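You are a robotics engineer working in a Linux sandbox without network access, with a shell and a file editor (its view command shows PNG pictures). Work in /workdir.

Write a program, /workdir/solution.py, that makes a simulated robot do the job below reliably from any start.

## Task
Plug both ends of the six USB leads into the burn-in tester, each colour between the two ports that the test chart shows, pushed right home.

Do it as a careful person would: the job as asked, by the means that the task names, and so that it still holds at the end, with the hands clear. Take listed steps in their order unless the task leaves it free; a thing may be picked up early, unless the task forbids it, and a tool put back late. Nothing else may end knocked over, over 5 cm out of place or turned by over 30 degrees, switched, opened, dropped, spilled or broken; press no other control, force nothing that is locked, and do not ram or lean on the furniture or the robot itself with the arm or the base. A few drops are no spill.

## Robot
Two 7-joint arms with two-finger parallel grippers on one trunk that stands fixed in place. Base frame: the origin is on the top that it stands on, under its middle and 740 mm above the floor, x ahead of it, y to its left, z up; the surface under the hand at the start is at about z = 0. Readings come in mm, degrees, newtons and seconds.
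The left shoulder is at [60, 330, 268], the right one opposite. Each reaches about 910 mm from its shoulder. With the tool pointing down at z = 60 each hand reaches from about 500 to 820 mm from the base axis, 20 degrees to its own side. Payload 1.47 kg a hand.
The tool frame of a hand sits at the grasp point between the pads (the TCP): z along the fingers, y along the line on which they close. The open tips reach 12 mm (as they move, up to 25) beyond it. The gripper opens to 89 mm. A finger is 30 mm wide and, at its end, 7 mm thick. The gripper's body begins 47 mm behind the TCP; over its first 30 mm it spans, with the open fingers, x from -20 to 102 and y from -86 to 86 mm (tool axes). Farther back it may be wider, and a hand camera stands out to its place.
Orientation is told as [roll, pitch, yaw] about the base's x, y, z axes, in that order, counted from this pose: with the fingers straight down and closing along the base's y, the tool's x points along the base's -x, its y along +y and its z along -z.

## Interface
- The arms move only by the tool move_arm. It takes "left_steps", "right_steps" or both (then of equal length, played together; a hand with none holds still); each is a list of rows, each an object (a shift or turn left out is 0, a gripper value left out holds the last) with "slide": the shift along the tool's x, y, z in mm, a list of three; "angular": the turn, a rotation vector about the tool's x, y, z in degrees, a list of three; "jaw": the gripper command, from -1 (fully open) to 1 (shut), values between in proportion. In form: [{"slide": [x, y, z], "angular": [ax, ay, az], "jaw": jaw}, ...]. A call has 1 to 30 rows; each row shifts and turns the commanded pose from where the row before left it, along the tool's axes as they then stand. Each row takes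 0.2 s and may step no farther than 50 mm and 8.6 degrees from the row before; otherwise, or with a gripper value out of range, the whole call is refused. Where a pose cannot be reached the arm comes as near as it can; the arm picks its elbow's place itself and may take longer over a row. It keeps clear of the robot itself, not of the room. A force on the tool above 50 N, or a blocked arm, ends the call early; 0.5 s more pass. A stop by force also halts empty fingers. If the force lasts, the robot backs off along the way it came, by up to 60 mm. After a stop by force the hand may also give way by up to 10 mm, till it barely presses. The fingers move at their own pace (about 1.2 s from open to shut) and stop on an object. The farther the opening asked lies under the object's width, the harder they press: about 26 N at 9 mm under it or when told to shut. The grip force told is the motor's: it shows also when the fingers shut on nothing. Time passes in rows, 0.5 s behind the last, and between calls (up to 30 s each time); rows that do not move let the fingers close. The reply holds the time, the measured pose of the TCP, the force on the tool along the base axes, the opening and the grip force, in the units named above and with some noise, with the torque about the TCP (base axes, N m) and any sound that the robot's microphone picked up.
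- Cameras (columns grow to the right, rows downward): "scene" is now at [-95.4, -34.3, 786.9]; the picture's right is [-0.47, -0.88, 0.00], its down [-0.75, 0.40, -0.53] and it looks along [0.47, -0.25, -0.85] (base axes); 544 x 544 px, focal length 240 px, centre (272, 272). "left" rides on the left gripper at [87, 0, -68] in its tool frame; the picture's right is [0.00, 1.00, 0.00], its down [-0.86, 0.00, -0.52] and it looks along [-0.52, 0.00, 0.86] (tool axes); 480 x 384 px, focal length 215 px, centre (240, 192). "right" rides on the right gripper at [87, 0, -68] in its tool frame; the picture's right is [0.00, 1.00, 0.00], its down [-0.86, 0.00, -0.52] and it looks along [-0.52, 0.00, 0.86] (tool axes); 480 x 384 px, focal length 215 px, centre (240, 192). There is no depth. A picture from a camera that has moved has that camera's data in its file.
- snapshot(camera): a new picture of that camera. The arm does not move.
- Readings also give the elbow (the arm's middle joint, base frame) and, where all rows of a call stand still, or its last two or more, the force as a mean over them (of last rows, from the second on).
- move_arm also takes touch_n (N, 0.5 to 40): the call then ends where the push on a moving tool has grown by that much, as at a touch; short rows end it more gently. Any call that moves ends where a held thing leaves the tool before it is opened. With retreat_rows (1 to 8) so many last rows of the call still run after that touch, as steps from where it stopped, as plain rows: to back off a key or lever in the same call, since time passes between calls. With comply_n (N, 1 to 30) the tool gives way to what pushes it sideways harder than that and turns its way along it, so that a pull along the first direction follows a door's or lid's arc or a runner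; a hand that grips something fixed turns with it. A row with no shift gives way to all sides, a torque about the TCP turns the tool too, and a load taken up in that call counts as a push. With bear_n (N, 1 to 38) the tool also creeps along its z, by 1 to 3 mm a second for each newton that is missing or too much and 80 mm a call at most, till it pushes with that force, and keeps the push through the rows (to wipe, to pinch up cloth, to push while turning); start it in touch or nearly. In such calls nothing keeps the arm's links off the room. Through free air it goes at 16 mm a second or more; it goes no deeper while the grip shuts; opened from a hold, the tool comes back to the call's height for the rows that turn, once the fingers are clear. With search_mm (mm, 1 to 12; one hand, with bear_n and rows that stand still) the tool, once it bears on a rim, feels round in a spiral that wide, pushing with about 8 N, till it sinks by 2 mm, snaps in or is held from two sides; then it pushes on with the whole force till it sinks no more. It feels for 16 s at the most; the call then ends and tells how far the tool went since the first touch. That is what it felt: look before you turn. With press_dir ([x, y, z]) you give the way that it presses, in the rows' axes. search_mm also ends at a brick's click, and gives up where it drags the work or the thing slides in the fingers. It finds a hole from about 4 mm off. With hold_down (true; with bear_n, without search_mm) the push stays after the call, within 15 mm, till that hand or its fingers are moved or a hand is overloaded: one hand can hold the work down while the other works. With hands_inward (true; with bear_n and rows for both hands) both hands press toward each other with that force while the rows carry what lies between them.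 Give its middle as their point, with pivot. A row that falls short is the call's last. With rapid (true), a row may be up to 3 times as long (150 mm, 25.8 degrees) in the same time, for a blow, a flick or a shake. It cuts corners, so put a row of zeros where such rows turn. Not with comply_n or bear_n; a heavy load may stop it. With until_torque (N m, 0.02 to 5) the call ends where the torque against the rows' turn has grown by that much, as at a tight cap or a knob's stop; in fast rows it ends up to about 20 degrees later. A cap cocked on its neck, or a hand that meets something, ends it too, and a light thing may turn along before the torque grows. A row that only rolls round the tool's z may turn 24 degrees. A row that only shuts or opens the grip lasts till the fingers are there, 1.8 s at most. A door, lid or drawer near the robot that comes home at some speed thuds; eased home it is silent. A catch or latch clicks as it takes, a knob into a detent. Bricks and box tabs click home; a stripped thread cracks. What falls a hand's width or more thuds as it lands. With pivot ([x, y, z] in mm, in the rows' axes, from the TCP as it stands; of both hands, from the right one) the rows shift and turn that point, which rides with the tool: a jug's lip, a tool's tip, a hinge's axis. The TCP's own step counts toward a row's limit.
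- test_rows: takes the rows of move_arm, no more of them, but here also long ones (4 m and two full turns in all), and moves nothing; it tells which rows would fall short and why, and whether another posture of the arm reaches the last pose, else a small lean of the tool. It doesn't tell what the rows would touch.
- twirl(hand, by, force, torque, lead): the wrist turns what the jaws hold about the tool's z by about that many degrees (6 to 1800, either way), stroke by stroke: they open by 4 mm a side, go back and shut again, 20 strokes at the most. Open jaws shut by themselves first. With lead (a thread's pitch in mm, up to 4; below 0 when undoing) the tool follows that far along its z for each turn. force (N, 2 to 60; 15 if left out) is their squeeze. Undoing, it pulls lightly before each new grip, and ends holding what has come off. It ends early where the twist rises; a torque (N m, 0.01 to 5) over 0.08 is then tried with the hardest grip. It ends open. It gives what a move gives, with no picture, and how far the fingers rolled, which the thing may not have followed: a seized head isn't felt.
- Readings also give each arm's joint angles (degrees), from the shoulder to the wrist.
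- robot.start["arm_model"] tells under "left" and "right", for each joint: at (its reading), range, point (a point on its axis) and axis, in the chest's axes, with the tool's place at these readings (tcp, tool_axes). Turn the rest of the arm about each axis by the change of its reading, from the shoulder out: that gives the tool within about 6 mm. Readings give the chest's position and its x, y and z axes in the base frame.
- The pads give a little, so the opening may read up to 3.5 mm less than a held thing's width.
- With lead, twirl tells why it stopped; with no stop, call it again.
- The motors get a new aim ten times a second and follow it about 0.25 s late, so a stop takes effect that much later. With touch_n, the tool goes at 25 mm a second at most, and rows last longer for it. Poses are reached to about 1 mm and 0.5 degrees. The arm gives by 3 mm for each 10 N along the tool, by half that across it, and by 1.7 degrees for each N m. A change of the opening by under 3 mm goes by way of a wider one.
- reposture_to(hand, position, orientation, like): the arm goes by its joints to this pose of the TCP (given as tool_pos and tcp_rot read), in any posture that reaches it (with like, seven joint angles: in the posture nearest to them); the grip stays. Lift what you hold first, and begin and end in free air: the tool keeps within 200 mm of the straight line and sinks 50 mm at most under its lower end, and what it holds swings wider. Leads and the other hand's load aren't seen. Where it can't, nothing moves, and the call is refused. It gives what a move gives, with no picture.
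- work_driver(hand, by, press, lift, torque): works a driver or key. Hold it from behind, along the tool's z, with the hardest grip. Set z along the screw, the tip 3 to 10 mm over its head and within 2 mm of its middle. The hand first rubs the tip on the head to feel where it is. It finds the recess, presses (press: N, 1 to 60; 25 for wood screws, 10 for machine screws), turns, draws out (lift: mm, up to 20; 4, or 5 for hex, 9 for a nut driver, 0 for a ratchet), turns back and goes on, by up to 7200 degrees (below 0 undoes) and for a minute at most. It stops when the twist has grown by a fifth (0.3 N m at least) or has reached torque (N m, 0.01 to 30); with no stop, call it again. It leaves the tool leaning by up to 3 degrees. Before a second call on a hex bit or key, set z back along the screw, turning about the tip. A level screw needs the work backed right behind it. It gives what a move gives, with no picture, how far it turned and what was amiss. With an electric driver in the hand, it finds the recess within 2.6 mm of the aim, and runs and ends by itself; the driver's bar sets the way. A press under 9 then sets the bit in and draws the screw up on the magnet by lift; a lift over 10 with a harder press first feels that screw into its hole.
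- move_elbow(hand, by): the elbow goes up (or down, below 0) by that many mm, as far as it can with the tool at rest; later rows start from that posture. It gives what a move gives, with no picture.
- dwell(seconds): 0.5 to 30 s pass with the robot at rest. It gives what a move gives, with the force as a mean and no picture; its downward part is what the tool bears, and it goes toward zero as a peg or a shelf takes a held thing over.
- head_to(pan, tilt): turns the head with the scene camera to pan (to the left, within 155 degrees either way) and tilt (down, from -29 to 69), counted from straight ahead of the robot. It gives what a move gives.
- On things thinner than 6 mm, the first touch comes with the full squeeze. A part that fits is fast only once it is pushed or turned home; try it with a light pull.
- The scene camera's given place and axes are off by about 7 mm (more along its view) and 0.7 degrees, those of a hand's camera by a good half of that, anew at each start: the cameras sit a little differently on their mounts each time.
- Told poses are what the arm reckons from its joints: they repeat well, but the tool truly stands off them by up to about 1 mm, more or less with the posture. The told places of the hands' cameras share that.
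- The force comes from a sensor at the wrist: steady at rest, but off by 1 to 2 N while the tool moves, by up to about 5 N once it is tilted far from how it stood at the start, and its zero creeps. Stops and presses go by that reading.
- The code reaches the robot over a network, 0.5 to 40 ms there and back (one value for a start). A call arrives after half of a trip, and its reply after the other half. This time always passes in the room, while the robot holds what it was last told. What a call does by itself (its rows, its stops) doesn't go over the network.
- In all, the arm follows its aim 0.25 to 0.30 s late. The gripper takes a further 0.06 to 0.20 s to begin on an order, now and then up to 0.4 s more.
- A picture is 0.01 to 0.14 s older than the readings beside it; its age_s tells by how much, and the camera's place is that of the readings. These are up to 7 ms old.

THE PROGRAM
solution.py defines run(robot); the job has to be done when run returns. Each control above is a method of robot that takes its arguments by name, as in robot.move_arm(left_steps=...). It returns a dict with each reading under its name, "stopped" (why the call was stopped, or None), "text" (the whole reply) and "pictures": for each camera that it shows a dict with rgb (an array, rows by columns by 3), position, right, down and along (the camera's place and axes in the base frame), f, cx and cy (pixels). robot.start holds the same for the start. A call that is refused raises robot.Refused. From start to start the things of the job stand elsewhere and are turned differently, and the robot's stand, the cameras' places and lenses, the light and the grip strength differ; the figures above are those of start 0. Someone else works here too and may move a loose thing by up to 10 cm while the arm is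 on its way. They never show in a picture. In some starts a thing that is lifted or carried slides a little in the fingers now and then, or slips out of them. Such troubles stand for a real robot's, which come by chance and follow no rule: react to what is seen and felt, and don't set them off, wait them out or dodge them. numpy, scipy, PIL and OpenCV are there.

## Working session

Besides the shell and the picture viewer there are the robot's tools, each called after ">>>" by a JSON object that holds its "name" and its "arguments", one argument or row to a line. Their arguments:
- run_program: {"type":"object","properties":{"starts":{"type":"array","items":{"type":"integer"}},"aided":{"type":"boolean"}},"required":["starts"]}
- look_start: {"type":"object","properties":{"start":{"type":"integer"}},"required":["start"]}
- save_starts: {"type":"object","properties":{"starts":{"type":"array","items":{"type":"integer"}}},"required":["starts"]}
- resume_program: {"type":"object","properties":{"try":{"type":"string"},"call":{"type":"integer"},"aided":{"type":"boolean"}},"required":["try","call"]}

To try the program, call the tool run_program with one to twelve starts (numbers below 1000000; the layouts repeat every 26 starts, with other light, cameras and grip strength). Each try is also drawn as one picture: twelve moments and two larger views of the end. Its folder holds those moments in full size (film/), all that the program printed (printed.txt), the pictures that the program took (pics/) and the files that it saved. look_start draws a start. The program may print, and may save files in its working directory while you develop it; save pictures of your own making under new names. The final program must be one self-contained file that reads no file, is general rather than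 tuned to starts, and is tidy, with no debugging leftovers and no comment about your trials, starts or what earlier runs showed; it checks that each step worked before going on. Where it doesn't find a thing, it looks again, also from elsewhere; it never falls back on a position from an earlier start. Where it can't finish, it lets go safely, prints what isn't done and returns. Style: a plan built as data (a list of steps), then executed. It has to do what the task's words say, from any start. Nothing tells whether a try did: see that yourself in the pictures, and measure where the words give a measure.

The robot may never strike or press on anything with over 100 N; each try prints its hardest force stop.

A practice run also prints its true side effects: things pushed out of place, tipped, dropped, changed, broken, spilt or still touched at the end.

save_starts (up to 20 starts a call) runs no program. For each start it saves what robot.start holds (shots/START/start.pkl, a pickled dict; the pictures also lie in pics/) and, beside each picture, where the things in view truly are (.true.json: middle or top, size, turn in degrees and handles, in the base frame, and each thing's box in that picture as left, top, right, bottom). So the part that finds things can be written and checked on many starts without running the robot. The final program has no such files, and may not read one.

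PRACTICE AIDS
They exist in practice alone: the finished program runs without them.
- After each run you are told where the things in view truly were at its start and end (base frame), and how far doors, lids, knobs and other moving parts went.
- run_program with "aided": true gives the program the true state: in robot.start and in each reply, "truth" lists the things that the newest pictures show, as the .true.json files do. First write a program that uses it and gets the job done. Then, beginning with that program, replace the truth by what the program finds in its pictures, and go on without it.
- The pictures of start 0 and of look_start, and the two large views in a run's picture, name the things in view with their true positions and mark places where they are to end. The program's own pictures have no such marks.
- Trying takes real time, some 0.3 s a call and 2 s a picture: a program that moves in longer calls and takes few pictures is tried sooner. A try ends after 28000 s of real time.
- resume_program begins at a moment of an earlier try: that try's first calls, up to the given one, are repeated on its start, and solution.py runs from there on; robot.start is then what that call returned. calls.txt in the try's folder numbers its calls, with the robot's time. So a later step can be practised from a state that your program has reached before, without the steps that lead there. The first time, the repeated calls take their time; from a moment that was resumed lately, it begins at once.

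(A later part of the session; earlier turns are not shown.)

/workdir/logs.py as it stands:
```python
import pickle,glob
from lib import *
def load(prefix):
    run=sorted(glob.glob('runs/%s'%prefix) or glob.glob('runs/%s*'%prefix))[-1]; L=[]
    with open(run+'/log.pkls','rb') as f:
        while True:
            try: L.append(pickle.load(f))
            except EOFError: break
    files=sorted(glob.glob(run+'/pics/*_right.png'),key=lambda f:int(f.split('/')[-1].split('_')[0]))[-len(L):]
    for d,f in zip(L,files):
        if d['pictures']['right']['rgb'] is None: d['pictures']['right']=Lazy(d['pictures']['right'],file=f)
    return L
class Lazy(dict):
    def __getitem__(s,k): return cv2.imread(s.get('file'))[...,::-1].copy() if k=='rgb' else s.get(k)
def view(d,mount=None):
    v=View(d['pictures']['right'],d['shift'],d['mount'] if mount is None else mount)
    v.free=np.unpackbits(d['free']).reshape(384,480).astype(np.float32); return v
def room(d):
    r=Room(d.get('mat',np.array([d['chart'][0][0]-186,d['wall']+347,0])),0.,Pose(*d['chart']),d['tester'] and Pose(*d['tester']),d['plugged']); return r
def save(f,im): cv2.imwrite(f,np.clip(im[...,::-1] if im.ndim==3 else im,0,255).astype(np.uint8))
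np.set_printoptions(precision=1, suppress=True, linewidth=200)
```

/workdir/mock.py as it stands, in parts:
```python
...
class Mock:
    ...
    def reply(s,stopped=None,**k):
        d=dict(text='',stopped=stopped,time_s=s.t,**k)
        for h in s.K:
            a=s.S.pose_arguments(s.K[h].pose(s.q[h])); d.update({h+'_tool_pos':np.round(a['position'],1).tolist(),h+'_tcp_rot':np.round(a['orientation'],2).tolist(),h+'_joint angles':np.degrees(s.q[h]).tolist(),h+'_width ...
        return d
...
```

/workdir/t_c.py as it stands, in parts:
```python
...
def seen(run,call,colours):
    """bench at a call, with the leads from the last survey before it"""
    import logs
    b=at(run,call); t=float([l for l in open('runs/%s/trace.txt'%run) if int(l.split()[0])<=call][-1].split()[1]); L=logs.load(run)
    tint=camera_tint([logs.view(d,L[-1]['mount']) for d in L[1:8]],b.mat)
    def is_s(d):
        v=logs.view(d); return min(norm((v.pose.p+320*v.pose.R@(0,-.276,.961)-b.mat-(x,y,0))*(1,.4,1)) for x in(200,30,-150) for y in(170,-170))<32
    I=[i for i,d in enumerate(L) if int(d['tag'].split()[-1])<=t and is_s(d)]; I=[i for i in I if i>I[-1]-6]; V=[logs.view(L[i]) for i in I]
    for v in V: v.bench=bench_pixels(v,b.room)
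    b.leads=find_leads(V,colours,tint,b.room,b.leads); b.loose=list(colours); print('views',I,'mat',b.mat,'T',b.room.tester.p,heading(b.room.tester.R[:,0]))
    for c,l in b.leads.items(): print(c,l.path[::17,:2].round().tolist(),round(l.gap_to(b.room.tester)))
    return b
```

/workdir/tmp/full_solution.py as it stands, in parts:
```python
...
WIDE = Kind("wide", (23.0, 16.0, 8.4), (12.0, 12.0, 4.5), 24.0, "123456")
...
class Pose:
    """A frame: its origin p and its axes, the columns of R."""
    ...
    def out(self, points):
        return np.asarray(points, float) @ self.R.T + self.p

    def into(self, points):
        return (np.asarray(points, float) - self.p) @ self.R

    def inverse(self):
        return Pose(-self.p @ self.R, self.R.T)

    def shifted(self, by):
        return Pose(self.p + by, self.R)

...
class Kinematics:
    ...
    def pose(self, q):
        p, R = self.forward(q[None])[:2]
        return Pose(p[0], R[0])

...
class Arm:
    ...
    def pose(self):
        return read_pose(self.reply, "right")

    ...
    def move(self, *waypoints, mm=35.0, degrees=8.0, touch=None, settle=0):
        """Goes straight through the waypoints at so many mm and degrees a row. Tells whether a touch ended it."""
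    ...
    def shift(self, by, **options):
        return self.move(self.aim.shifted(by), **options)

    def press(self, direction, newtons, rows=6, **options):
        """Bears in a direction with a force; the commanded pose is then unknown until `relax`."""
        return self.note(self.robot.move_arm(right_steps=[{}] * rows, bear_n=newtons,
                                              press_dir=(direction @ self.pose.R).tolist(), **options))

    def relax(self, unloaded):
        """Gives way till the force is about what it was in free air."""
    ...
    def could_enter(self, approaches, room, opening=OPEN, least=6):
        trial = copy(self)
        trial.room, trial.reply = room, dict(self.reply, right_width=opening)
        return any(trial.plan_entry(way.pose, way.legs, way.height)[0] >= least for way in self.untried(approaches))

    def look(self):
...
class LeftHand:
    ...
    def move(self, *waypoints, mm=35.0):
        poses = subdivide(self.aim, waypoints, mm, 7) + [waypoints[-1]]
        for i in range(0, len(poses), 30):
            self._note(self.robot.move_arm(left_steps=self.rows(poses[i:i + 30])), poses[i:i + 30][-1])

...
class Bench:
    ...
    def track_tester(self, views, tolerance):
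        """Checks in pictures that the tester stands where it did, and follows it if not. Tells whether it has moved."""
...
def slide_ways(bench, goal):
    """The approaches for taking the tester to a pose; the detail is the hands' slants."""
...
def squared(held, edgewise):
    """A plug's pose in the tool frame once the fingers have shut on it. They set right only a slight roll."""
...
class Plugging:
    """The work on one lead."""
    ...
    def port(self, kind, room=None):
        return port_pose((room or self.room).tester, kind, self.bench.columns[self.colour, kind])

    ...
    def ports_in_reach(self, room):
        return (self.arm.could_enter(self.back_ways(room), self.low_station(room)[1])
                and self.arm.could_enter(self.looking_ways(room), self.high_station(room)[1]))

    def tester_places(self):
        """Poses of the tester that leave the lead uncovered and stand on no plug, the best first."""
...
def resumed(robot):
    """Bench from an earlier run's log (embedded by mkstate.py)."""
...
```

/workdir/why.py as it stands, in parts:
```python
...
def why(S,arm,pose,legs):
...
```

```bash
cd /workdir && cat > st.sh <<'E'
#!/bin/bash
# st.sh RUN 'step text' [width] [max]
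grep "$2" runs/$1/trace.txt | sed -E -e "s/^([0-9]+) ([0-9]+)\.[0-9] .* (move_arm|reposture_to|dwell) /\1 \2s \3 /; s/'position.*'like'/like/; s/'//g; s/([0-9])\.[0-9]+/\1/g; s/, /,/g; s/move_arm //; s/right_steps: /R/; s/left_steps: /L/; s/reposture_to/RP/; s/,?stops so far.*//; s/stopped in row//; s/\(right hand\)//; s/; the commanded pose[^{]*//; s/the force on the tool changed by as much as was asked/TOUCH/; s/the right tool went since the first touch//" | cut -c1-${3:-170} | head -${4:-40}
E
chmod +x st.sh; grep green runs/042_start170/notes.txt | tail -6; ./st.sh 042_start170 "green lead: push the slim" 200; grep -E "yellow (wide|held)" runs/042_start175/notes.txt;  ./st.sh 042_start175 "yellow lead: push the wide" 220
```

```text
green held [-0.7 -0.1  1.2] t1
green slim 2.5 3.1 [''] [-1.8 -8.1]
green held [-1.4 -0.2  1.4] t0
green slim 2.7 3.1 [''] [-2.  -2.6]
green held [-0.8  0.4  1.5] t1
green slim 3.6 10.2 ['snap'] [ -2.2 -10.7]
264 443s {R6} -> [302,-381,98] [-0,4,169] q [3,-41,-20,174,-19,41,11] F [-0,-0,0] w 12   
266 445s {R5,touch_n: 4} -> [303,-381,91] [-0,4,169] q [3,-39,-21,175,-20,39,11] F [-0,-0,0] w 12   5 : TOUCH
267 462s {R3,bear_n: 12,search_mm: 5} -> [303,-375,91] [-0,5,169] q [3,-39,-19,175,-19,39,12] F [0,0,8] w 12   {: [-0,5,0]}
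268 463s {R2} -> [303,-375,91] [-0,4,169] q [3,-39,-19,175,-19,39,12] F [-0,-1,5] w 12   
269 464s {R2} -> [303,-375,91] [-0,4,169] q [3,-39,-19,175,-18,39,12] F [0,-1,3] w 12   
270 465s {R2} -> [302,-375,96] [-0,4,169] q [3,-40,-19,174,-18,41,12] F [-0,-0,0] w 12   
271 466s {R4} -> [302,-381,97] [-0,4,169] q [2,-40,-20,174,-19,41,10] F [0,1,0] w 12   
273 468s {R6} -> [313,-356,98] [-0,4,163] q [6,-37,-14,173,-15,40,21] F [0,-0,0] w 12   
274 470s {R6,touch_n: 4} -> [314,-356,91] [-0,4,163] q [5,-35,-15,173,-15,38,21] F [-0,-0,1] w 12   6 : TOUCH
275 472s {R6,bear_n: 22} -> [322,-357,91] [-0,6,163] q [5,-34,-15,173,-15,34,21] F [0,1,17] w 12   
276 472s {R2} -> [319,-357,91] [-0,6,163] q [5,-35,-15,173,-15,35,21] F [6,0,10] w 12   
277 473s {R2} -> [318,-357,91] [-0,5,163] q [5,-34,-14,173,-15,36,21] F [1,-0,8] w 12   
278 474s {R2} -> [317,-357,91] [-0,5,163] q [5,-35,-15,173,-15,36,21] F [1,-0,5] w 12   
279 475s {R2} -> [317,-357,91] [-0,5,163] q [5,-35,-15,173,-15,37,21] F [1,-0,4] w 12   
280 476s {R2} -> [315,-357,91] [-0,4,163] q [5,-35,-15,173,-15,37,21] F [0,-0,3] w 12   
281 477s {R2} -> [315,-356,97] [-0,4,163] q [6,-36,-14,172,-14,39,21] F [-0,-0,0] w 12   
282 479s {R4} -> [309,-355,98] [-0,4,163] q [5,-38,-14,174,-14,40,21] F [-0,-0,0] w 12   
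284 480s {R4} -> [320,-353,98] [-0,4,160] q [6,-35,-13,172,-14,38,24] F [-0,-0,0] w 12   
285 482s {R5,touch_n: 4} -> [320,-354,91] [-0,4,160] q [5,-33,-13,172,-14,37,24] F [-0,-0,1] w 12   5 : TOUCH
286 484s {R6,bear_n: 22} -> [327,-354,91] [-0,6,160] q [5,-32,-13,172,-14,34,24] F [-1,0,17] w 12   
287 485s {R2} -> [326,-354,91] [-0,6,160] q [5,-33,-13,172,-14,34,24] F [2,0,13] w 12   
288 486s {R2} -> [323,-353,91] [-0,5,160] q [5,-33,-13,172,-14,35,24] F [1,0,6] w 12   
289 487s {R2} -> [323,-353,91] [-0,5,160] q [5,-33,-13,172,-14,36,24] F [1,-1,3] w 12   
290 488s {R2} -> [322,-354,91] [-0,5,160] q [5,-33,-13,172,-14,36,24] F [1,-0,3] w 12   
291 489s {R2} -> [321,-354,97] [-0,4,160] q [5,-34,-13,172,-13,38,24] F [-0,-1,0] w 12   
292 490s {R4} -> [328,-358,98] [-0,4,160] q [5,-32,-14,170,-13,38,23] F [-0,-0,0] w 12   
294 491s {R4} -> [339,-353,98] [0,4,164] q [7,-29,-14,168,-13,37,21] F [-0,-0,0] w 12   
295 493s {R5,touch_n: 4} -> [339,-353,91] [0,4,164] q [7,-28,-14,169,-13,35,21] F [0,-0,1] w 12   5 : TOUCH
296 495s {R6,bear_n: 22} -> [345,-353,84] [-0,5,164] q [7,-25,-14,169,-13,31,21] F [-1,0,14] w 12 snap  
297 496s {R3,bear_n: 18} -> [346,-353,84] [-0,5,164] q [7,-25,-14,169,-13,31,21] F [1,2,18] w 12   
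298 497s {R2} -> [344,-353,84] [-0,5,164] q [7,-26,-14,169,-13,31,21] F [6,1,6] w 12   
299 498s {R2} -> [344,-353,84] [0,5,164] q [7,-26,-14,169,-13,31,21] F [4,-1,3] w 12   
300 499s {R2} -> [343,-353,84] [-0,5,164] q [7,-26,-14,169,-13,31,21] F [2,1,5] w 12   
301 500s {R2} -> [343,-353,84] [0,5,164] q [7,-26,-14,169,-13,32,21] F [4,-1,0] w 12   
302 501s {R2} -> [343,-353,84] [0,5,164] q [7,-26,-14,169,-13,32,21] F [3,-1,0] w 12   
303 502s {R1} -> [342,-353,83] [0,4,164] q [7,-25,-14,169,-13,32,21] F [0,-1,0] w 21   
304 505s {R12} -> [330,-348,268] [0,4,164] q [8,-47,-8,149,-8,73,20] F [-0,-0,0] w 21   
yellow held [-1.9 -0.6  0.5] t0
yellow wide 1.0 2.7 [''] [-5.1 -7.4]
yellow held [-3.  -0.2  0.3] t2
yellow wide 2.1 2.6 [''] [ 6.  -3.3]
yellow held [-1.5 -0.6  0.6] t1
yellow wide 0.3 9.7 ['snap'] [-1.3 -2.9]
yellow held [ 1.5  0.  -0. ] t1
256 439s {R6} -> [416,-355,99] [0,-30,179] q [4,14,-8,122,0,75,-4] F [0,0,0] w 17   
258 441s {R6,touch_n: 4} -> [416,-355,93] [0,-30,179] q [4,14,-8,122,0,74,-4] F [-0,0,1] w 17   6 : TOUCH
259 458s {R3,bear_n: 12,search_mm: 5} -> [409,-359,91] [0,-31,-179] q [4,15,-8,122,-1,75,-4] F [-1,-0,8] w 15   {: [-6,-3,-1]}
260 459s {R2} -> [410,-358,91] [0,-31,-179] q [4,15,-8,122,-1,75,-4] F [-1,-2,5] w 15   
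261 460s {R2} -> [409,-357,91] [0,-31,-179] q [4,14,-8,123,0,74,-4] F [0,0,1] w 15   
262 461s {R2} -> [409,-357,98] [0,-31,-179] q [4,14,-8,122,-1,75,-4] F [0,0,0] w 15   
263 462s {R4} -> [416,-355,99] [-0,-30,179] q [4,14,-8,122,0,74,-4] F [0,0,0] w 15   
265 464s {R7} -> [381,-376,98] [-0,-30,171] q [2,8,-10,129,2,72,-1] F [0,0,0] w 15   
266 466s {R6,touch_n: 4} -> [381,-377,92] [-0,-30,171] q [2,9,-10,130,2,72,-1] F [0,0,1] w 15   6 : TOUCH
267 483s {R3,bear_n: 12,search_mm: 5} -> [378,-370,91] [0,-30,173] q [2,9,-9,130,1,72,-2] F [-1,-0,8] w 15   {: [-2,6,-0]}
268 484s {R2} -> [380,-370,92] [0,-30,173] q [2,9,-9,130,1,72,-2] F [-0,0,0] w 15   
269 485s {R2} -> [379,-370,98] [-0,-30,173] q [2,8,-9,130,1,73,-2] F [0,0,0] w 15   
288 511s {R6} -> [342,-388,98] [-0,-29,165] q [-1,2,-11,137,1,71,1] F [-0,0,0] w 15   
290 513s {R5,touch_n: 4} -> [343,-388,93] [-0,-29,165] q [-1,3,-11,137,2,70,1] F [0,0,0] w 15   5 : TOUCH
291 521s {R3,bear_n: 12,search_mm: 5} -> [338,-388,84] [0,-30,166] q [-1,4,-11,138,1,68,0] F [-0,-0,7] w 15 snap  3 : it sank and bears again,or is held from two sides{: [-4,-0,-9]}
292 522s {R2} -> [338,-388,84] [0,-30,166] q [-1,4,-11,138,1,68,0] F [1,0,-0] w 15   
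293 523s {R1} -> [338,-388,86] [-0,-30,166] q [-1,4,-11,138,1,69,0] F [0,0,-1] w 22   
294 524s {R1} -> [338,-388,86] [-0,-30,166] q [-1,4,-11,138,1,69,0] F [-0,0,0] w 15   
295 526s {R6,bear_n: 25} -> [340,-390,83] [0,-31,166] q [-1,5,-11,137,1,69,0] F [-4,-1,20] w 15   
296 527s {R2} -> [340,-390,84] [0,-30,166] q [-1,4,-11,138,1,69,0] F [-0,-2,8] w 15   
297 528s {R2} -> [339,-390,84] [0,-30,166] q [-1,4,-11,138,1,68,0] F [0,-2,3] w 15   
298 528s {R2} -> [339,-390,84] [0,-30,166] q [-1,4,-11,138,1,68,0] F [1,-1,0] w 15   
299 530s {R1} -> [338,-390,84] [0,-30,166] q [-1,4,-11,138,1,68,0] F [0,0,0] w 24   
300 533s {R12} -> [409,-407,265] [0,-30,166] q [-2,3,-11,106,1,101,0] F [-0,0,0] w 24   
```

```bash
cd /workdir; cat mkstate.py build.sh ed.py; cat > exp_search.py <<'E'
def run(robot):
    b=resumed(robot); arm=b.arm; w=Plugging(b,'yellow'); b.home=b.room.tester
    arm.shift(6*Z,mm=3,settle=2)
    def T():
        v=arm.look(); t=TRUTH['burn-in tester']; k=b.room.tester; b.track_tester([v],0.1); return np.r_[k.into(b.room.tester.out((-57,24,0)))[:2]-(-57,24),t['centre'],t['yaw']]
    held=squared(arm.pose.inverse()@(w.port(WIDE)@Pose(-17*X)),False); print(T())
    def above(h,y=0,z=0): return w.port(WIDE)@Pose((-h,y,z))@held.inverse()
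    for off,n,mm in (((0,-12),5,5),((0,-12),3,2),((0,-12),12,2),((0,-12),12,5),((0,1.5),4,3),((1.5,0),4,3),((0,-1.5),4,3),((-1.5,1),4,3),((0,2.5),3,3),((1,-2),3,3),((0,1.5),12,5),((0,-1.5),12,5)):
        arm.move(above(17,*off),mm=12,settle=3); un=arm.force
        arm.move(above(6,*off),mm=2,touch=3); p=arm.pose.p; t=arm.reply['time_s']; arm.heard=''
        s=arm.press(-Z,n,rows=3,search_mm=mm); r=(round(arm.reply['time_s']-t,1),p[2],arm.pose.p-p,arm.force-un,arm.heard,(s or '')[30:60])
        arm.relax(un); arm.shift((p[2]+6-arm.pose.p[2])*Z,mm=3,settle=2); print(off,n,mm,*r,T())
E
```

```text
import sys,re
from logs import *
L=load(sys.argv[1]); s=int(re.search(r'start(\d+)',sys.argv[1]).group(1))
st=pickle.load(open(f'shots/{s%26}/start.pkl','rb')); mat=find_mat([View(p) for p in st['pictures'].values()])[0]
st['pictures']={'right':{'position':st['pictures']['right']['position']}}; st.pop('text',0); st.pop('truth',0)
d={k:v for k,v in L[int(sys.argv[2]) if len(sys.argv)>2 else -1].items() if k in('wall','chart','tester','plugged','mount')}
open('state.py','w').write('STATE=%r\n'%pickle.dumps(dict(start=st,log=d,mat=L[-1]['mat'],shift=L[-1]['shift'],tint=camera_tint([view(d) for d in L[1:8]],mat))))
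#!/bin/bash
# build.sh [extra files]: concatenates src parts
cd /workdir; cat src/p*.py > lib.py; cat src/p*.py "$@" > solution.py
import glob
def sub(name,*pairs):
    f,=glob.glob('/workdir/src/%s*.py'%name) if '.' not in name else ['/workdir/'+name]; s=open(f).read()
    for a,b in zip(pairs[::2],pairs[1::2]):
        if isinstance(a,tuple): i=s.index(a[0]); j=s.index(a[1],i) if a[1] else len(s); s=s[:i]+b+s[j:]
        else:
            assert s.count(a)==1,(name,s.count(a),a[:60]); s=s.replace(a,b)
    open(f,'w').write(s)
```

```bash
cd /workdir && export OMP_NUM_THREADS=1 && sed -i 's/values()\])\[0\]/values()])/' mkstate.py && python mkstate.py 042_start175 52 && ./build.sh harness.py state.py exp_search.py && python -c "import solution"
```

```text
(no output)
```

>>> {"name": "resume_program", "arguments": {
  "try": "042_start175",
  "call": 258,
  "aided": true
}}

```text
start 175: the program ran to its end; ended at 699 s after 74 calls; force stops 0; side effects: lt yellow a is still touched; lt yellow c is still touched; picture: runs/044_start175/film.png
truly, at the start (base frame, mm): red usb lead middle [319.0, -332.0, 2.0]; red wide plug middle [462.0, -333.0, 5.0], turned -90.0 degrees; red slim plug middle [180.0, -332.0, 4.0], turned -90.0 degrees; yellow usb lead middle [390.0, -614.0, 2.0]; yellow wide plug middle [532.0, -606.0, 4.0], turned -87.0 degrees; yellow slim plug middle [251.0, -621.0, 4.0], turned -87.0 degrees; green usb lead middle [272.0, -210.0, 3.0]; green wide plug middle [414.0, -207.0, 5.0], turned -90.0 degrees; green slim plug middle [132.0, -215.0, 4.0], turned -88.0 degrees; blue usb lead middle [281.0, -593.0, 2.0]; blue wide plug middle [423.0, -579.0, 4.0], turned -84.0 degrees; blue slim plug middle [143.0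, -606.0, 4.0], turned -84.0 degrees; white usb lead middle [318.0, -223.0, 2.0]; white wide plug middle [447.0, -161.0, 4.0], turned -65.0 degrees; white slim plug middle [192.0, -282.0, 4.0], turned -65.0 degrees; black usb lead middle [345.0, -448.0, 2.0]
truly, at the end (base frame, mm): red usb lead middle [299.0, -356.0, 2.0]; red wide plug middle [389.0, -331.0, 5.0], turned -22.0 degrees; yellow usb lead middle [359.0, -375.0, 198.0]; yellow wide plug middle [319.0, -410.0, 76.0], turned -104.0 degrees; yellow slim plug middle [352.0, -353.0, 250.0], turned -67.0 degrees; green usb lead middle [272.0, -210.0, 3.0]; green wide plug middle [414.0, -207.0, 5.0], turned -90.0 degrees; green slim plug middle [132.0, -215.0, 4.0], turned -88.0 degrees; blue usb lead middle [302.0, -437.0, 130.0]; blue wide plug middle [297.0, -482.0, 57.0], turned -108.0 degrees; white usb lead middle [318.0, -223.0, 2.0]; white wide plug middle [447.0, -161.0, 4.0], turned -65.0 degrees; white slim plug middle [192.0, -282.0, 4.0], turned -65.0 degrees; black usb lead middle [345.0, -448.0, 2.0]; black wide plug middle [488.0, -445.0, 4.0], turned -89.0 degrees; burn-in tester middle [279.0, -457.0, 26.0], turned -107.0 degrees
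[   0.2   -0.2  372.  -412.    26.   -91. ]
(0, -12) 5 5 17.1 93.7 [-5.8  0.2 -0.9] [-0.  -0.2  4.9]   [   7.4   -8.   364.  -420.    26.   -91. ]
(0, -12) 3 2 17.2 92.6 [-0.6  2.3  0. ] [-0.1 -0.6  3. ]   [   1.7   -2.   362.  -421.    26.   -91. ]
(0, -12) 12 2 17.2 92.9 [-0.6 -0.1 -0.2] [-0.9 -1.1  7.9]   [  11.9   -5.6  353.  -432.    26.   -94. ]
(0, -12) 12 5 17.1 92.6 [ 3.   5.  -0.1] [-1.  -1.3  8.1]   [  22.5  -18.8  329.  -450.    26.   -99. ]
(0, 1.5) 4 3 16.9 89.6 [-4.7 -4.  -5.5] [-1.1 -0.5  4. ]   it sank and bears again, or i [   3.4   -4.6  321.  -451.    26.  -102. ]
(1.5, 0) 4 3 17.1 92.7 [ 0.4 -0.2 -0.2] [-0.5 -0.3  4.1]   [   5.3  -10.2  309.  -453.    26.  -103. ]
(0, -1.5) 4 3 17.8 92.8 [-1.7 -0.8 -7.1] [-1.4  0.3  3.9]   [   1.5   -2.2  304.  -453.    26.  -105. ]
(-1.5, 1) 4 3 6.3 92.7 [-2.8  1.8 -5.3] [-0.3  0.   3.6]   it sank and bears again, or i [   1.1   -1.8  302.  -453.    26.  -105. ]
(0, 2.5) 3 3 14.2 92.7 [-2.9  0.  -7. ] [-0.5  0.3  3. ]   it sank and bears again, or i [  -0.5   -2.   300.  -453.    26.  -105. ]
(1, -2) 3 3 10.6 92.6 [-2.   0.9 -5.7] [-0.6 -0.2  3.1]   it sank and bears again, or i [  -1.1   -3.7  297.  -451.    26.  -105. ]
(0, 1.5) 12 5 17.2 92.8 [-3.9  4.2 -0.4] [-0.7 -0.8  8. ]   [   8.   -15.4  280.  -454.    26.  -106. ]
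(0, -1.5) 12 5 13.8 92.6 [ 3.5 -4.1 -8.9] [-0.2 -0.3  8. ]   it sank and bears again, or i [   3.4    1.2  279.  -457.    26.  -107. ]
```

```bash
cd /workdir; export OMP_NUM_THREADS=1 OPENBLAS_NUM_THREADS=1; ./build.sh harness.py; sed -i 's/b.room,b.leads); b.loose/b.room,b.leads,b.decoys); b.loose/' t_c.py; grep -E -A1 "^slide|^slid |drag" runs/042_start175/notes.txt | grep -E "slid|drag" | cut -c1-140; cat > t1.py <<'E'
from t_c import *
np.set_printoptions(precision=0, suppress=True, linewidth=200)
for call,cols in((534,['black','red','white']),(962,['black'])):
    b=seen('042_start175',call,cols); w=Plugging(b,'black'); P=w.tester_places(); print(len(P),w.ports_in_reach(b.room))
    for p in P[:12]: print(p.p,b.arm.could_enter(slide_ways(b,p),b.room,0,2.5),len(list(slide_ways(b,p))),w.ports_in_reach(replace(b.room,tester=p)))
    T=b.room.tester
    for w_ in list(slide_ways(b,T.shifted(60*X)))[:12]: print(w_.detail,why.why(S,b.arm,w_.pose,w_.legs))
E
time python t1.py; cat why.py; cat src/p8b_drag.py
```

```text
slide [ 27. -15.  -0.] [False False] (20, 20, 0)
slid [-1.3 -0.4  0.3] 0
slide [ 14. -73.  -0.] [ True False] (42, 4, 0)
slid [-0.5  0.2 -0.2] 1
green drag 12.5 [ 189. -220.   26.] [ 0.  0. -1.] [60. 60.  0.] -> [ 245. -158.    4.] call 838
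slide [-56.  97.   0.] [False  True] (42, 4, 0)
slid [-1.6  1.1  2.1] 2
views [79, 80, 81, 82, 83, 84] mat [ 382.1 -395.5    0. ] T [ 318.3 -454.4   50.3] -102.0634530124704
black [[232.0, -462.0], [300.0, -460.0], [369.0, -460.0], [438.0, -459.0], [505.0, -444.0]] -59
red [[225.0, -304.0], [269.0, -338.0], [324.0, -344.0], [379.0, -344.0], [398.0, -306.0]] -17
white [[195.0, -280.0], [256.0, -248.0], [319.0, -221.0], [383.0, -196.0], [443.0, -162.0]] 80
0 False
(20, 20, -15) -9 room17 leg0 [ 294 -601 272 ] q[-64 -2 11 111 5 96 -44 ] | -12 room15 leg4 [ 354 -601 52 ] q[-89 28 45 120 -12 64 -26 ]
(20, 20, 0) 2 room36 leg2 [ 287 -600 53 ] q[-69 7 12 140 17 49 -58 ] | 2 room39 leg1 [ 287 -600 53 ] q[-57 7 -1 140 19 49 -59 ]
(20, 20, -30) -14 room17 leg0 [ 300 -601 270 ] q[-46 8 -1 100 -2 107 -40 ] | -14 room15 leg4 [ 360 -601 50 ] q[-47 31 6 106 -2 79 -34 ]
(27, 20, -15) -9 room17 leg0 [ 294 -601 272 ] q[-64 -2 11 111 5 96 -44 ] | -10 other7 leg2 [ 294 -601 52 ] q[ 15 42 -72 126 42 76 -76 ]
(27, 20, 0) 2 room36 leg2 [ 287 -600 53 ] q[-72 7 15 140 16 49 -57 ] | 2 room39 leg1 [ 287 -600 53 ] q[-56 7 -1 140 19 49 -59 ]
(27, 20, -30) -14 room17 leg0 [ 300 -601 270 ] q[-45 8 -1 100 -2 107 -40 ] | -15 room15 leg4 [ 360 -601 50 ] q[-48 31 7 106 -3 79 -33 ]
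(42, 20, -15) -9 room17 leg0 [ 294 -601 272 ] q[-65 -2 12 111 5 96 -44 ] | -10 room15 leg4 [ 354 -601 52 ] q[-87 27 43 120 -11 64 -27 ]
(42, 20, 0) 2 room36 leg2 [ 287 -600 53 ] q[-69 7 12 140 17 49 -58 ] | 2 room39 leg1 [ 287 -600 53 ] q[-56 7 -1 140 19 49 -59 ]
(42, 20, -30) -14 room17 leg0 [ 300 -601 270 ] q[-49 8 3 100 -3 107 -40 ] | -17 room15 leg4 [ 360 -601 50 ] q[-52 32 11 106 -5 79 -32 ]
(20, 4, -15) -0 room40 leg4 [ 354 -599 55 ] q[-47 14 7 129 -7 53 -24 ] | -0 room15 leg4 [ 354 -599 55 ] q[ 67 -58 -98 124 -58 80 13 ]
(20, 4, 0) 0 room37 leg4 [ 348 -598 56 ] q[ 52 -87 -86 135 -81 90 19 ] | -2 room11 leg5 [ 348 -598 276 ] q[ 63 -82 -55 117 -60 115 23 ]
(20, 4, -30) -1 room40 leg4 [ 360 -600 53 ] q[-54 26 18 113 -17 72 -15 ] | -1 other7 leg2 [ 300 -600 53 ] q[ 14 33 -59 125 16 67 -46 ]
views [148, 149, 150, 151, 152, 153] mat [ 382.1 -395.5    0. ] T [ 331.4 -525.5   50.1] -103.11736057662893
black [[237.0, -460.0], [304.0, -458.0], [373.0, -458.0], [441.0, -458.0], [507.0, -444.0]] -53
46 False
[ 385.9 -291.8   51.9] False 0 True
[ 389.3 -277.2   52.1] False 0 True
[ 374.3 -277.2   52.1] False 0 True
[ 404.3 -277.2   52.1] False 0 True
[ 400.9 -291.8   51.9] False 0 True
[ 370.9 -291.8   51.9] False 0 True
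[ 359.3 -277.2   52.1] False 0 True
[ 419.3 -277.2   52.1] False 0 True
[ 355.9 -291.8   51.9] False 0 True
[ 344.3 -277.2   52.1] False 0 True
[ 340.9 -291.8   51.9] False 0 True
[ 382.5 -306.4   51.8] False 0 True
import numpy as np
def terms(S,K,q,room,opening):
    import inspect,textwrap
    if not hasattr(S,'_cl'):
        src=textwrap.dedent(inspect.getsource(S.Kinematics.clearance)).replace('return np.minimum.reduce([d.min(1) for d in found])','return found').replace('def clearance','def _cl'); exec(src,S.__dict__)
    F=S._cl(K,q,room,opening); names=['room','floor','column','self','pole','polefoot','other']
    M=np.array([d.min(1) for d in F]); return M.min(0),['%s%d'%(names[k],F[k][i].argmin()) for i,k in enumerate(M.argmin(0))]
def why(S,arm,pose,legs):
    K=arm.model; q=K.postures(pose,arm.posture,400); start=pose
    if not len(q): return 'no posture at %s'%pose.p
    g=np.full(len(q),99.); w=['']*len(q)
    for li,(ps,room) in enumerate([([pose],S.replace(arm.room,shy=True)),*legs]):
        for start in S.subdivide(start,ps,30,8):
            q1,miss=K.solve(q,start,2); c,nm=terms(S,K,q1,room,arm.opening); sl=np.degrees(np.minimum(q1-K.limits[0],K.limits[1]-q1))
            for v,n in ((30-15*miss,['miss']*len(q)),(38-np.degrees(np.abs(q1-q).max(1)),['jump']*len(q)),(sl.min(1)-4,['J%d'%(j+1) for j in sl.argmin(1)]),(c,nm)):
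                for i in np.flatnonzero(v<g): g[i]=v[i]; w[i]='%s leg%d %s q%s'%(n[i],li,start.p.round(),np.degrees(q1[i]).round())
            q=q1
    out={}
    for i in np.argsort(-g): out.setdefault(w[i].split()[0],'%.0f %s'%(g[i],w[i]))
    import re
    return re.sub(r'\. *| +',' ',' | '.join(list(out.values())[:2]))
def hook(S,key=' '):
    if hasattr(S,'_go'): return
    S._go=S.Arm.go
    def go(arm,pose,*legs,**k):
        try: return S._go(arm,pose,*legs,**k)
        except S.NoWay as e:
            if key in S.TAG[0]: print('   WHY',S.TAG[0],e,why(S,arm,pose,legs))
            raise
    S.Arm.go=go
    ce=S.Arm.could_enter
    def could(arm,ways,room,*a):
        ways=list(ways); ok=ce(arm,ways,room,*a)
        if not ok and key in S.TAG[0]:
            t=S.copy(arm); t.room=room; print('\n  CANNOT',len(ways),room.tester.p[:2].round())
            for w in ways[:9]: print('    ',why(S,t,w.pose,w.legs))
        return ok
    S.Arm.could_enter=could
# ---------------------------------------------------------------- drawing a lead within reach

def finger_room(grip, opening, discs):
    """How far some discs stay from the ground that the fingers sweep as they shut."""
    tips = Pose(grip.out(FINGER_REACH * Z), turn(Z, heading(grip.R[:, 1]) + 90))
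    half = np.array([FINGER_HALF_WIDTH, opening / 2 + 7])
    return (box_distance(tips.into(discs[:, :3])[:, :2], -half, half) - discs[:, 3]).min()


def upright_grips(plug):
    """The two upright grips on the rear of a lying slim plug, which leave its front to the left hand."""
    flat = Pose(plug.out(-15 * X), turn(Z, heading(plug.R[:, 0])))
    return [flat @ Pose((-9, 0, 23), hand_axes(facing)) for facing in (180, 0)]


def set_down_fingers(arm, grip):
    """Lowers the fingers till their tips are just clear of the bench."""
    arm.move(grip.shifted(16 * Z), mm=20, settle=2)
    if arm.move(grip.shifted(-2.5 * Z), mm=3, touch=3):
        arm.shift(1.5 * Z)
    else:
        arm.move(grip.shifted(-1 * Z))


def pinches(bench, colour):
    """The grips in which the arm can pinch a lead on the bench: (awkwardness, point of the path, pose, opening), the best first."""
    path, others, found = bench.leads[colour].path, bench.other_discs(colour), []
    for index in (1, *range(8, LEAD_POINTS - 8, 3), LEAD_POINTS - 2):
        along = unit(path[min(index + 3, LEAD_POINTS - 1)] - path[max(index - 3, 0)])
        opening, rolls = (15.0, (0, 6, -6)) if 1 < index < LEAD_POINTS - 2 else (20.0 if index == 1 else 24.0, (0, 7, -7, 13, -13))
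        for flip, lean, roll in product((0, 180), (0, -25, 25), rolls):
            axes = turn(along, roll) @ hand_axes(heading(along) + flip, lean)
            tip = path[index] * (1, 1, 0) + (opening / 2 + 7) * abs(np.sin(np.radians(roll))) * Z
            grip = Pose(tip - axes @ (-np.sign(lean) * FINGER_HALF_WIDTH, 0, FINGER_REACH), axes)
            if finger_room(grip, opening, others) > 1:
                found.append((2.5 * index + 2 * abs(lean) + 0.6 * roll ** 2, index, grip, opening))
    margins = bench.arm.model.reaches([grip for _, _, grip, _ in found], bench.room, 18)
    found = [(cost + 3 * max(10 - margin, 0), *rest) for (cost, *rest), margin in zip(found, margins) if margin > 0]
    return sorted(found, key=lambda pinch: pinch[0])


def remoteness(bench, colour, failed):
    """A function that tells how far a place of the slim plug is from those where it can be picked up (below 0: among them)."""
    step, others, axes = 25.0, bench.other_discs(colour), bench.leads[colour].plug(SLIM).R
    points = bench.mat + grid(np.arange(-250, 126, step), np.arange(-275, 276, step), 3.0)
    good = (norm(points - bench.arm.model.base) > 205) & (norm(points[:, :, None] - failed).min(2) > 35)
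    grips = [grip for point in points[good] for angle in (-20, 20) for grip in upright_grips(Pose(point, axes @ turn(Z, angle)) @ Pose(11 * X))]
    fits = (bench.arm.model.reaches(grips, bench.room, OPEN) > 4) & [finger_room(grip, OPEN, others) > 4 for grip in grips]
    good[good] = fits.reshape(-1, 2, 2).any(2).all(1)
    good = np.pad(good, 6)
    field = step * (ndimage.distance_transform_edt(~good) - np.minimum(ndimage.distance_transform_edt(good), 1.5) + good - 0.5)
    return lambda place: ndimage.map_coordinates(field, (place - points[0, 0])[1::-1, None] / step + 6, order=1, mode="nearest")[0]


def drag_plans(bench, lead, pinch, remote, farthest):
    """The cheapest ways of drawing a lead from one pinch: (cost, grip, shift, opening, the lead afterwards)."""
    (awkwardness, index, grip, opening), room, plans = pinch, bench.room, []
    for shift in grid(*[np.arange(-200, 201, 20.0)] * 2).reshape(-1, 3):
        if 15 < norm(shift) < farthest:
            after = lead.dragged(index, shift)
            gaps = np.minimum.reduce([room.distance(after.path), norm(after.path - bench.arm.model.base) - 65, after.path[:, 0] - 20])
            crowding = np.maximum(20 - gaps[[0, -1]], 0).sum() + max(6 - gaps.min(), 0)
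            plans.append((awkwardness + 0.6 * norm(shift) + 5 * remote(after.path[0]) + 2.5 * crowding, grip, shift, opening, after))
    plans = [plan for plan in sorted(plans, key=lambda plan: plan[0])[:120]
             if all(room.takes_hand(grip.shifted(part * plan[2]), opening) for part in (1, 0.25, 0.5, 0.75))][:40]
    margins = bench.arm.model.reaches([grip.shifted(plan[2]) for plan in plans], room, OPEN)
    return [plan for plan, margin in zip(plans, margins) if margin > 2][:3]


def drag_ways(bench, colour, failed):
    """The approaches for drawing a lead so that its slim plug can be picked up: in one go, or else a part of the way."""
    remote, possible = remoteness(bench, colour, failed), pinches(bench, colour)
    for count, spacing, farthest in ((10, 6, 210), (36, 1, 110)):
        tried = []
        for pinch in possible:
            if not any(abs(pinch[1] - index) < spacing and pinch[2].gap(grip)[1] < 20 for _, index, grip, _ in tried):
                tried.append(pinch)
        plans = [plan for pinch in tried[:count] for plan in drag_plans(bench, bench.leads[colour], pinch, remote, farthest)]
        for _, grip, shift, opening, after in sorted(plans, key=lambda plan: plan[0]):
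            yield Approach(grip.shifted(70 * Z), [([grip, grip.shifted(shift), grip.shifted(shift + 90 * Z)], bench.room)], (grip, shift, opening, after))


def drag(bench, colour, failed):
    """Draws a lead away from some places at which its slim plug could not be picked up."""
    arm = bench.arm
    arm.grip(18)
    grip, shift, opening, after = arm.enter(drag_ways(bench, colour, failed))
    bench.stirred = set(bench.loose)
    arm.grip(opening)
    set_down_fingers(arm, grip)
    arm.grip(opening - 7)
    arm.shift(-3 * Z, mm=1, touch=1.5)    # tilted fingers come clear of the bench as they close
    arm.grip(0)
    NOTE(colour, 'drag', arm.opening, grip.p.round(), grip.R[:, 2], shift, '->', after.path[0].round(), 'call', arm.robot.n)
    low, unloaded = arm.aim, arm.force
    touched = arm.move(low.shifted(10 * Z), low.shifted(shift + 10 * Z), low.shifted(shift + 2 * Z), mm=8, touch=6)
    caught = touched and (unloaded - arm.force) @ unit(shift) > 2
    arm.grip(opening + 4)
    arm.shift(90 * Z)
    bench.leads[colour] = after
    if caught:
        raise Caught("the lead is caught")


real	0m26.503s
user	0m25.873s
sys	0m0.500s
```

```bash
cd /workdir && export OMP_NUM_THREADS=1 OPENBLAS_NUM_THREADS=1; grep -n -A42 "^class Lead" src/p6a_leads.py; grep -n "bear_n\|search_mm\|touch_n\|snap" mock.py t_mock.py | cut -c1-220; grep -n "calibrate\|track_tester" t_mock.py mock.py | cut -c1-200
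```

```text
60:class Lead:
61-    """A loose lead as it lies."""
62-    path: np.ndarray     # from the middle of the slim plug's body to that of the wide one's
63-    shown: np.ndarray    # how well its colour shows along the path
64-
65-    def plug(self, kind):
66-        """A plug's rough pose."""
67-        path = self.path if kind is SLIM else self.path[::-1]
68-        return Pose(path[0], turn(Z, heading(path[0] - path[6]))) @ Pose(kind.body[0] / 2 * X)
69-
70-    def discs(self):
71-        """Rows of centre and radius of discs that cover it."""
72-        rows = [np.c_[self.path, np.full(LEAD_POINTS, CABLE_RADIUS)]]
73-        for kind in (SLIM, WIDE):
74-            radius = kind.body[1] / 2
75-            rows += [[np.r_[self.plug(kind).out(x * X), radius]] for x in np.linspace(4 - kind.body[0], kind.shell[0] - 5, 5)]
76-        return np.concatenate(rows)
77-
78-    def gap_to(self, tester):
79-        """How far it stays from the tester's outline; below 0 it lies under it."""
80-        return box_distance(tester.into(self.path)[:, :2], -TESTER_SIZE[:2] / 2, TESTER_SIZE[:2] / 2).min()
81-
82-    def lies_under(self, other):
83-        near = cdist(self.path, other.path) < 5
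84-        return bool(near.any() and self.shown[near.any(1)].min() / np.median(self.shown + 0.05)
85-                    < other.shown[near.any(0)].min() / np.median(other.shown + 0.05))
86-
87-    def dragged(self, index, shift):
88-        """How it comes to lie when one of its points is drawn along: stiff near the fingers, trailing beyond."""
89-        path, stiff = self.path + shift, 11
90-        for tail in (np.arange(index - stiff, -1, -1), np.arange(index + stiff, LEAD_POINTS)):
91-            if len(tail) > 3:
92-                knee = path[tail[0]]
93-                link = path[tail[-1]] - knee
94-                before = wrap(heading(link) - heading(-shift))
95-                after = 2 * np.degrees(np.arctan(np.tan(np.radians(before) / 2) * np.exp(-norm(shift) / (norm(link) + 30))))
96-                path[tail] = knee + (path[tail] - knee) @ turn(Z, np.clip(after - before, -50, 50)).T
97-        return Lead(path, self.shown)
98-
99-
100-def plug_pattern(kind, angle, step):
101-    """Weights that answer to a plug lying flat with that heading, and not to a mere cable or patch."""
102-    x, y, _ = np.moveaxis(grid(*[np.arange(-36, 36.1, step)] * 2) @ turn(Z, angle), -1, 0)
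mock.py:30:        return s.reply(**({'heard':'snap'} if 'bear_n' in o else {}))
mock.py:38:    def snapshot(s,camera):
```

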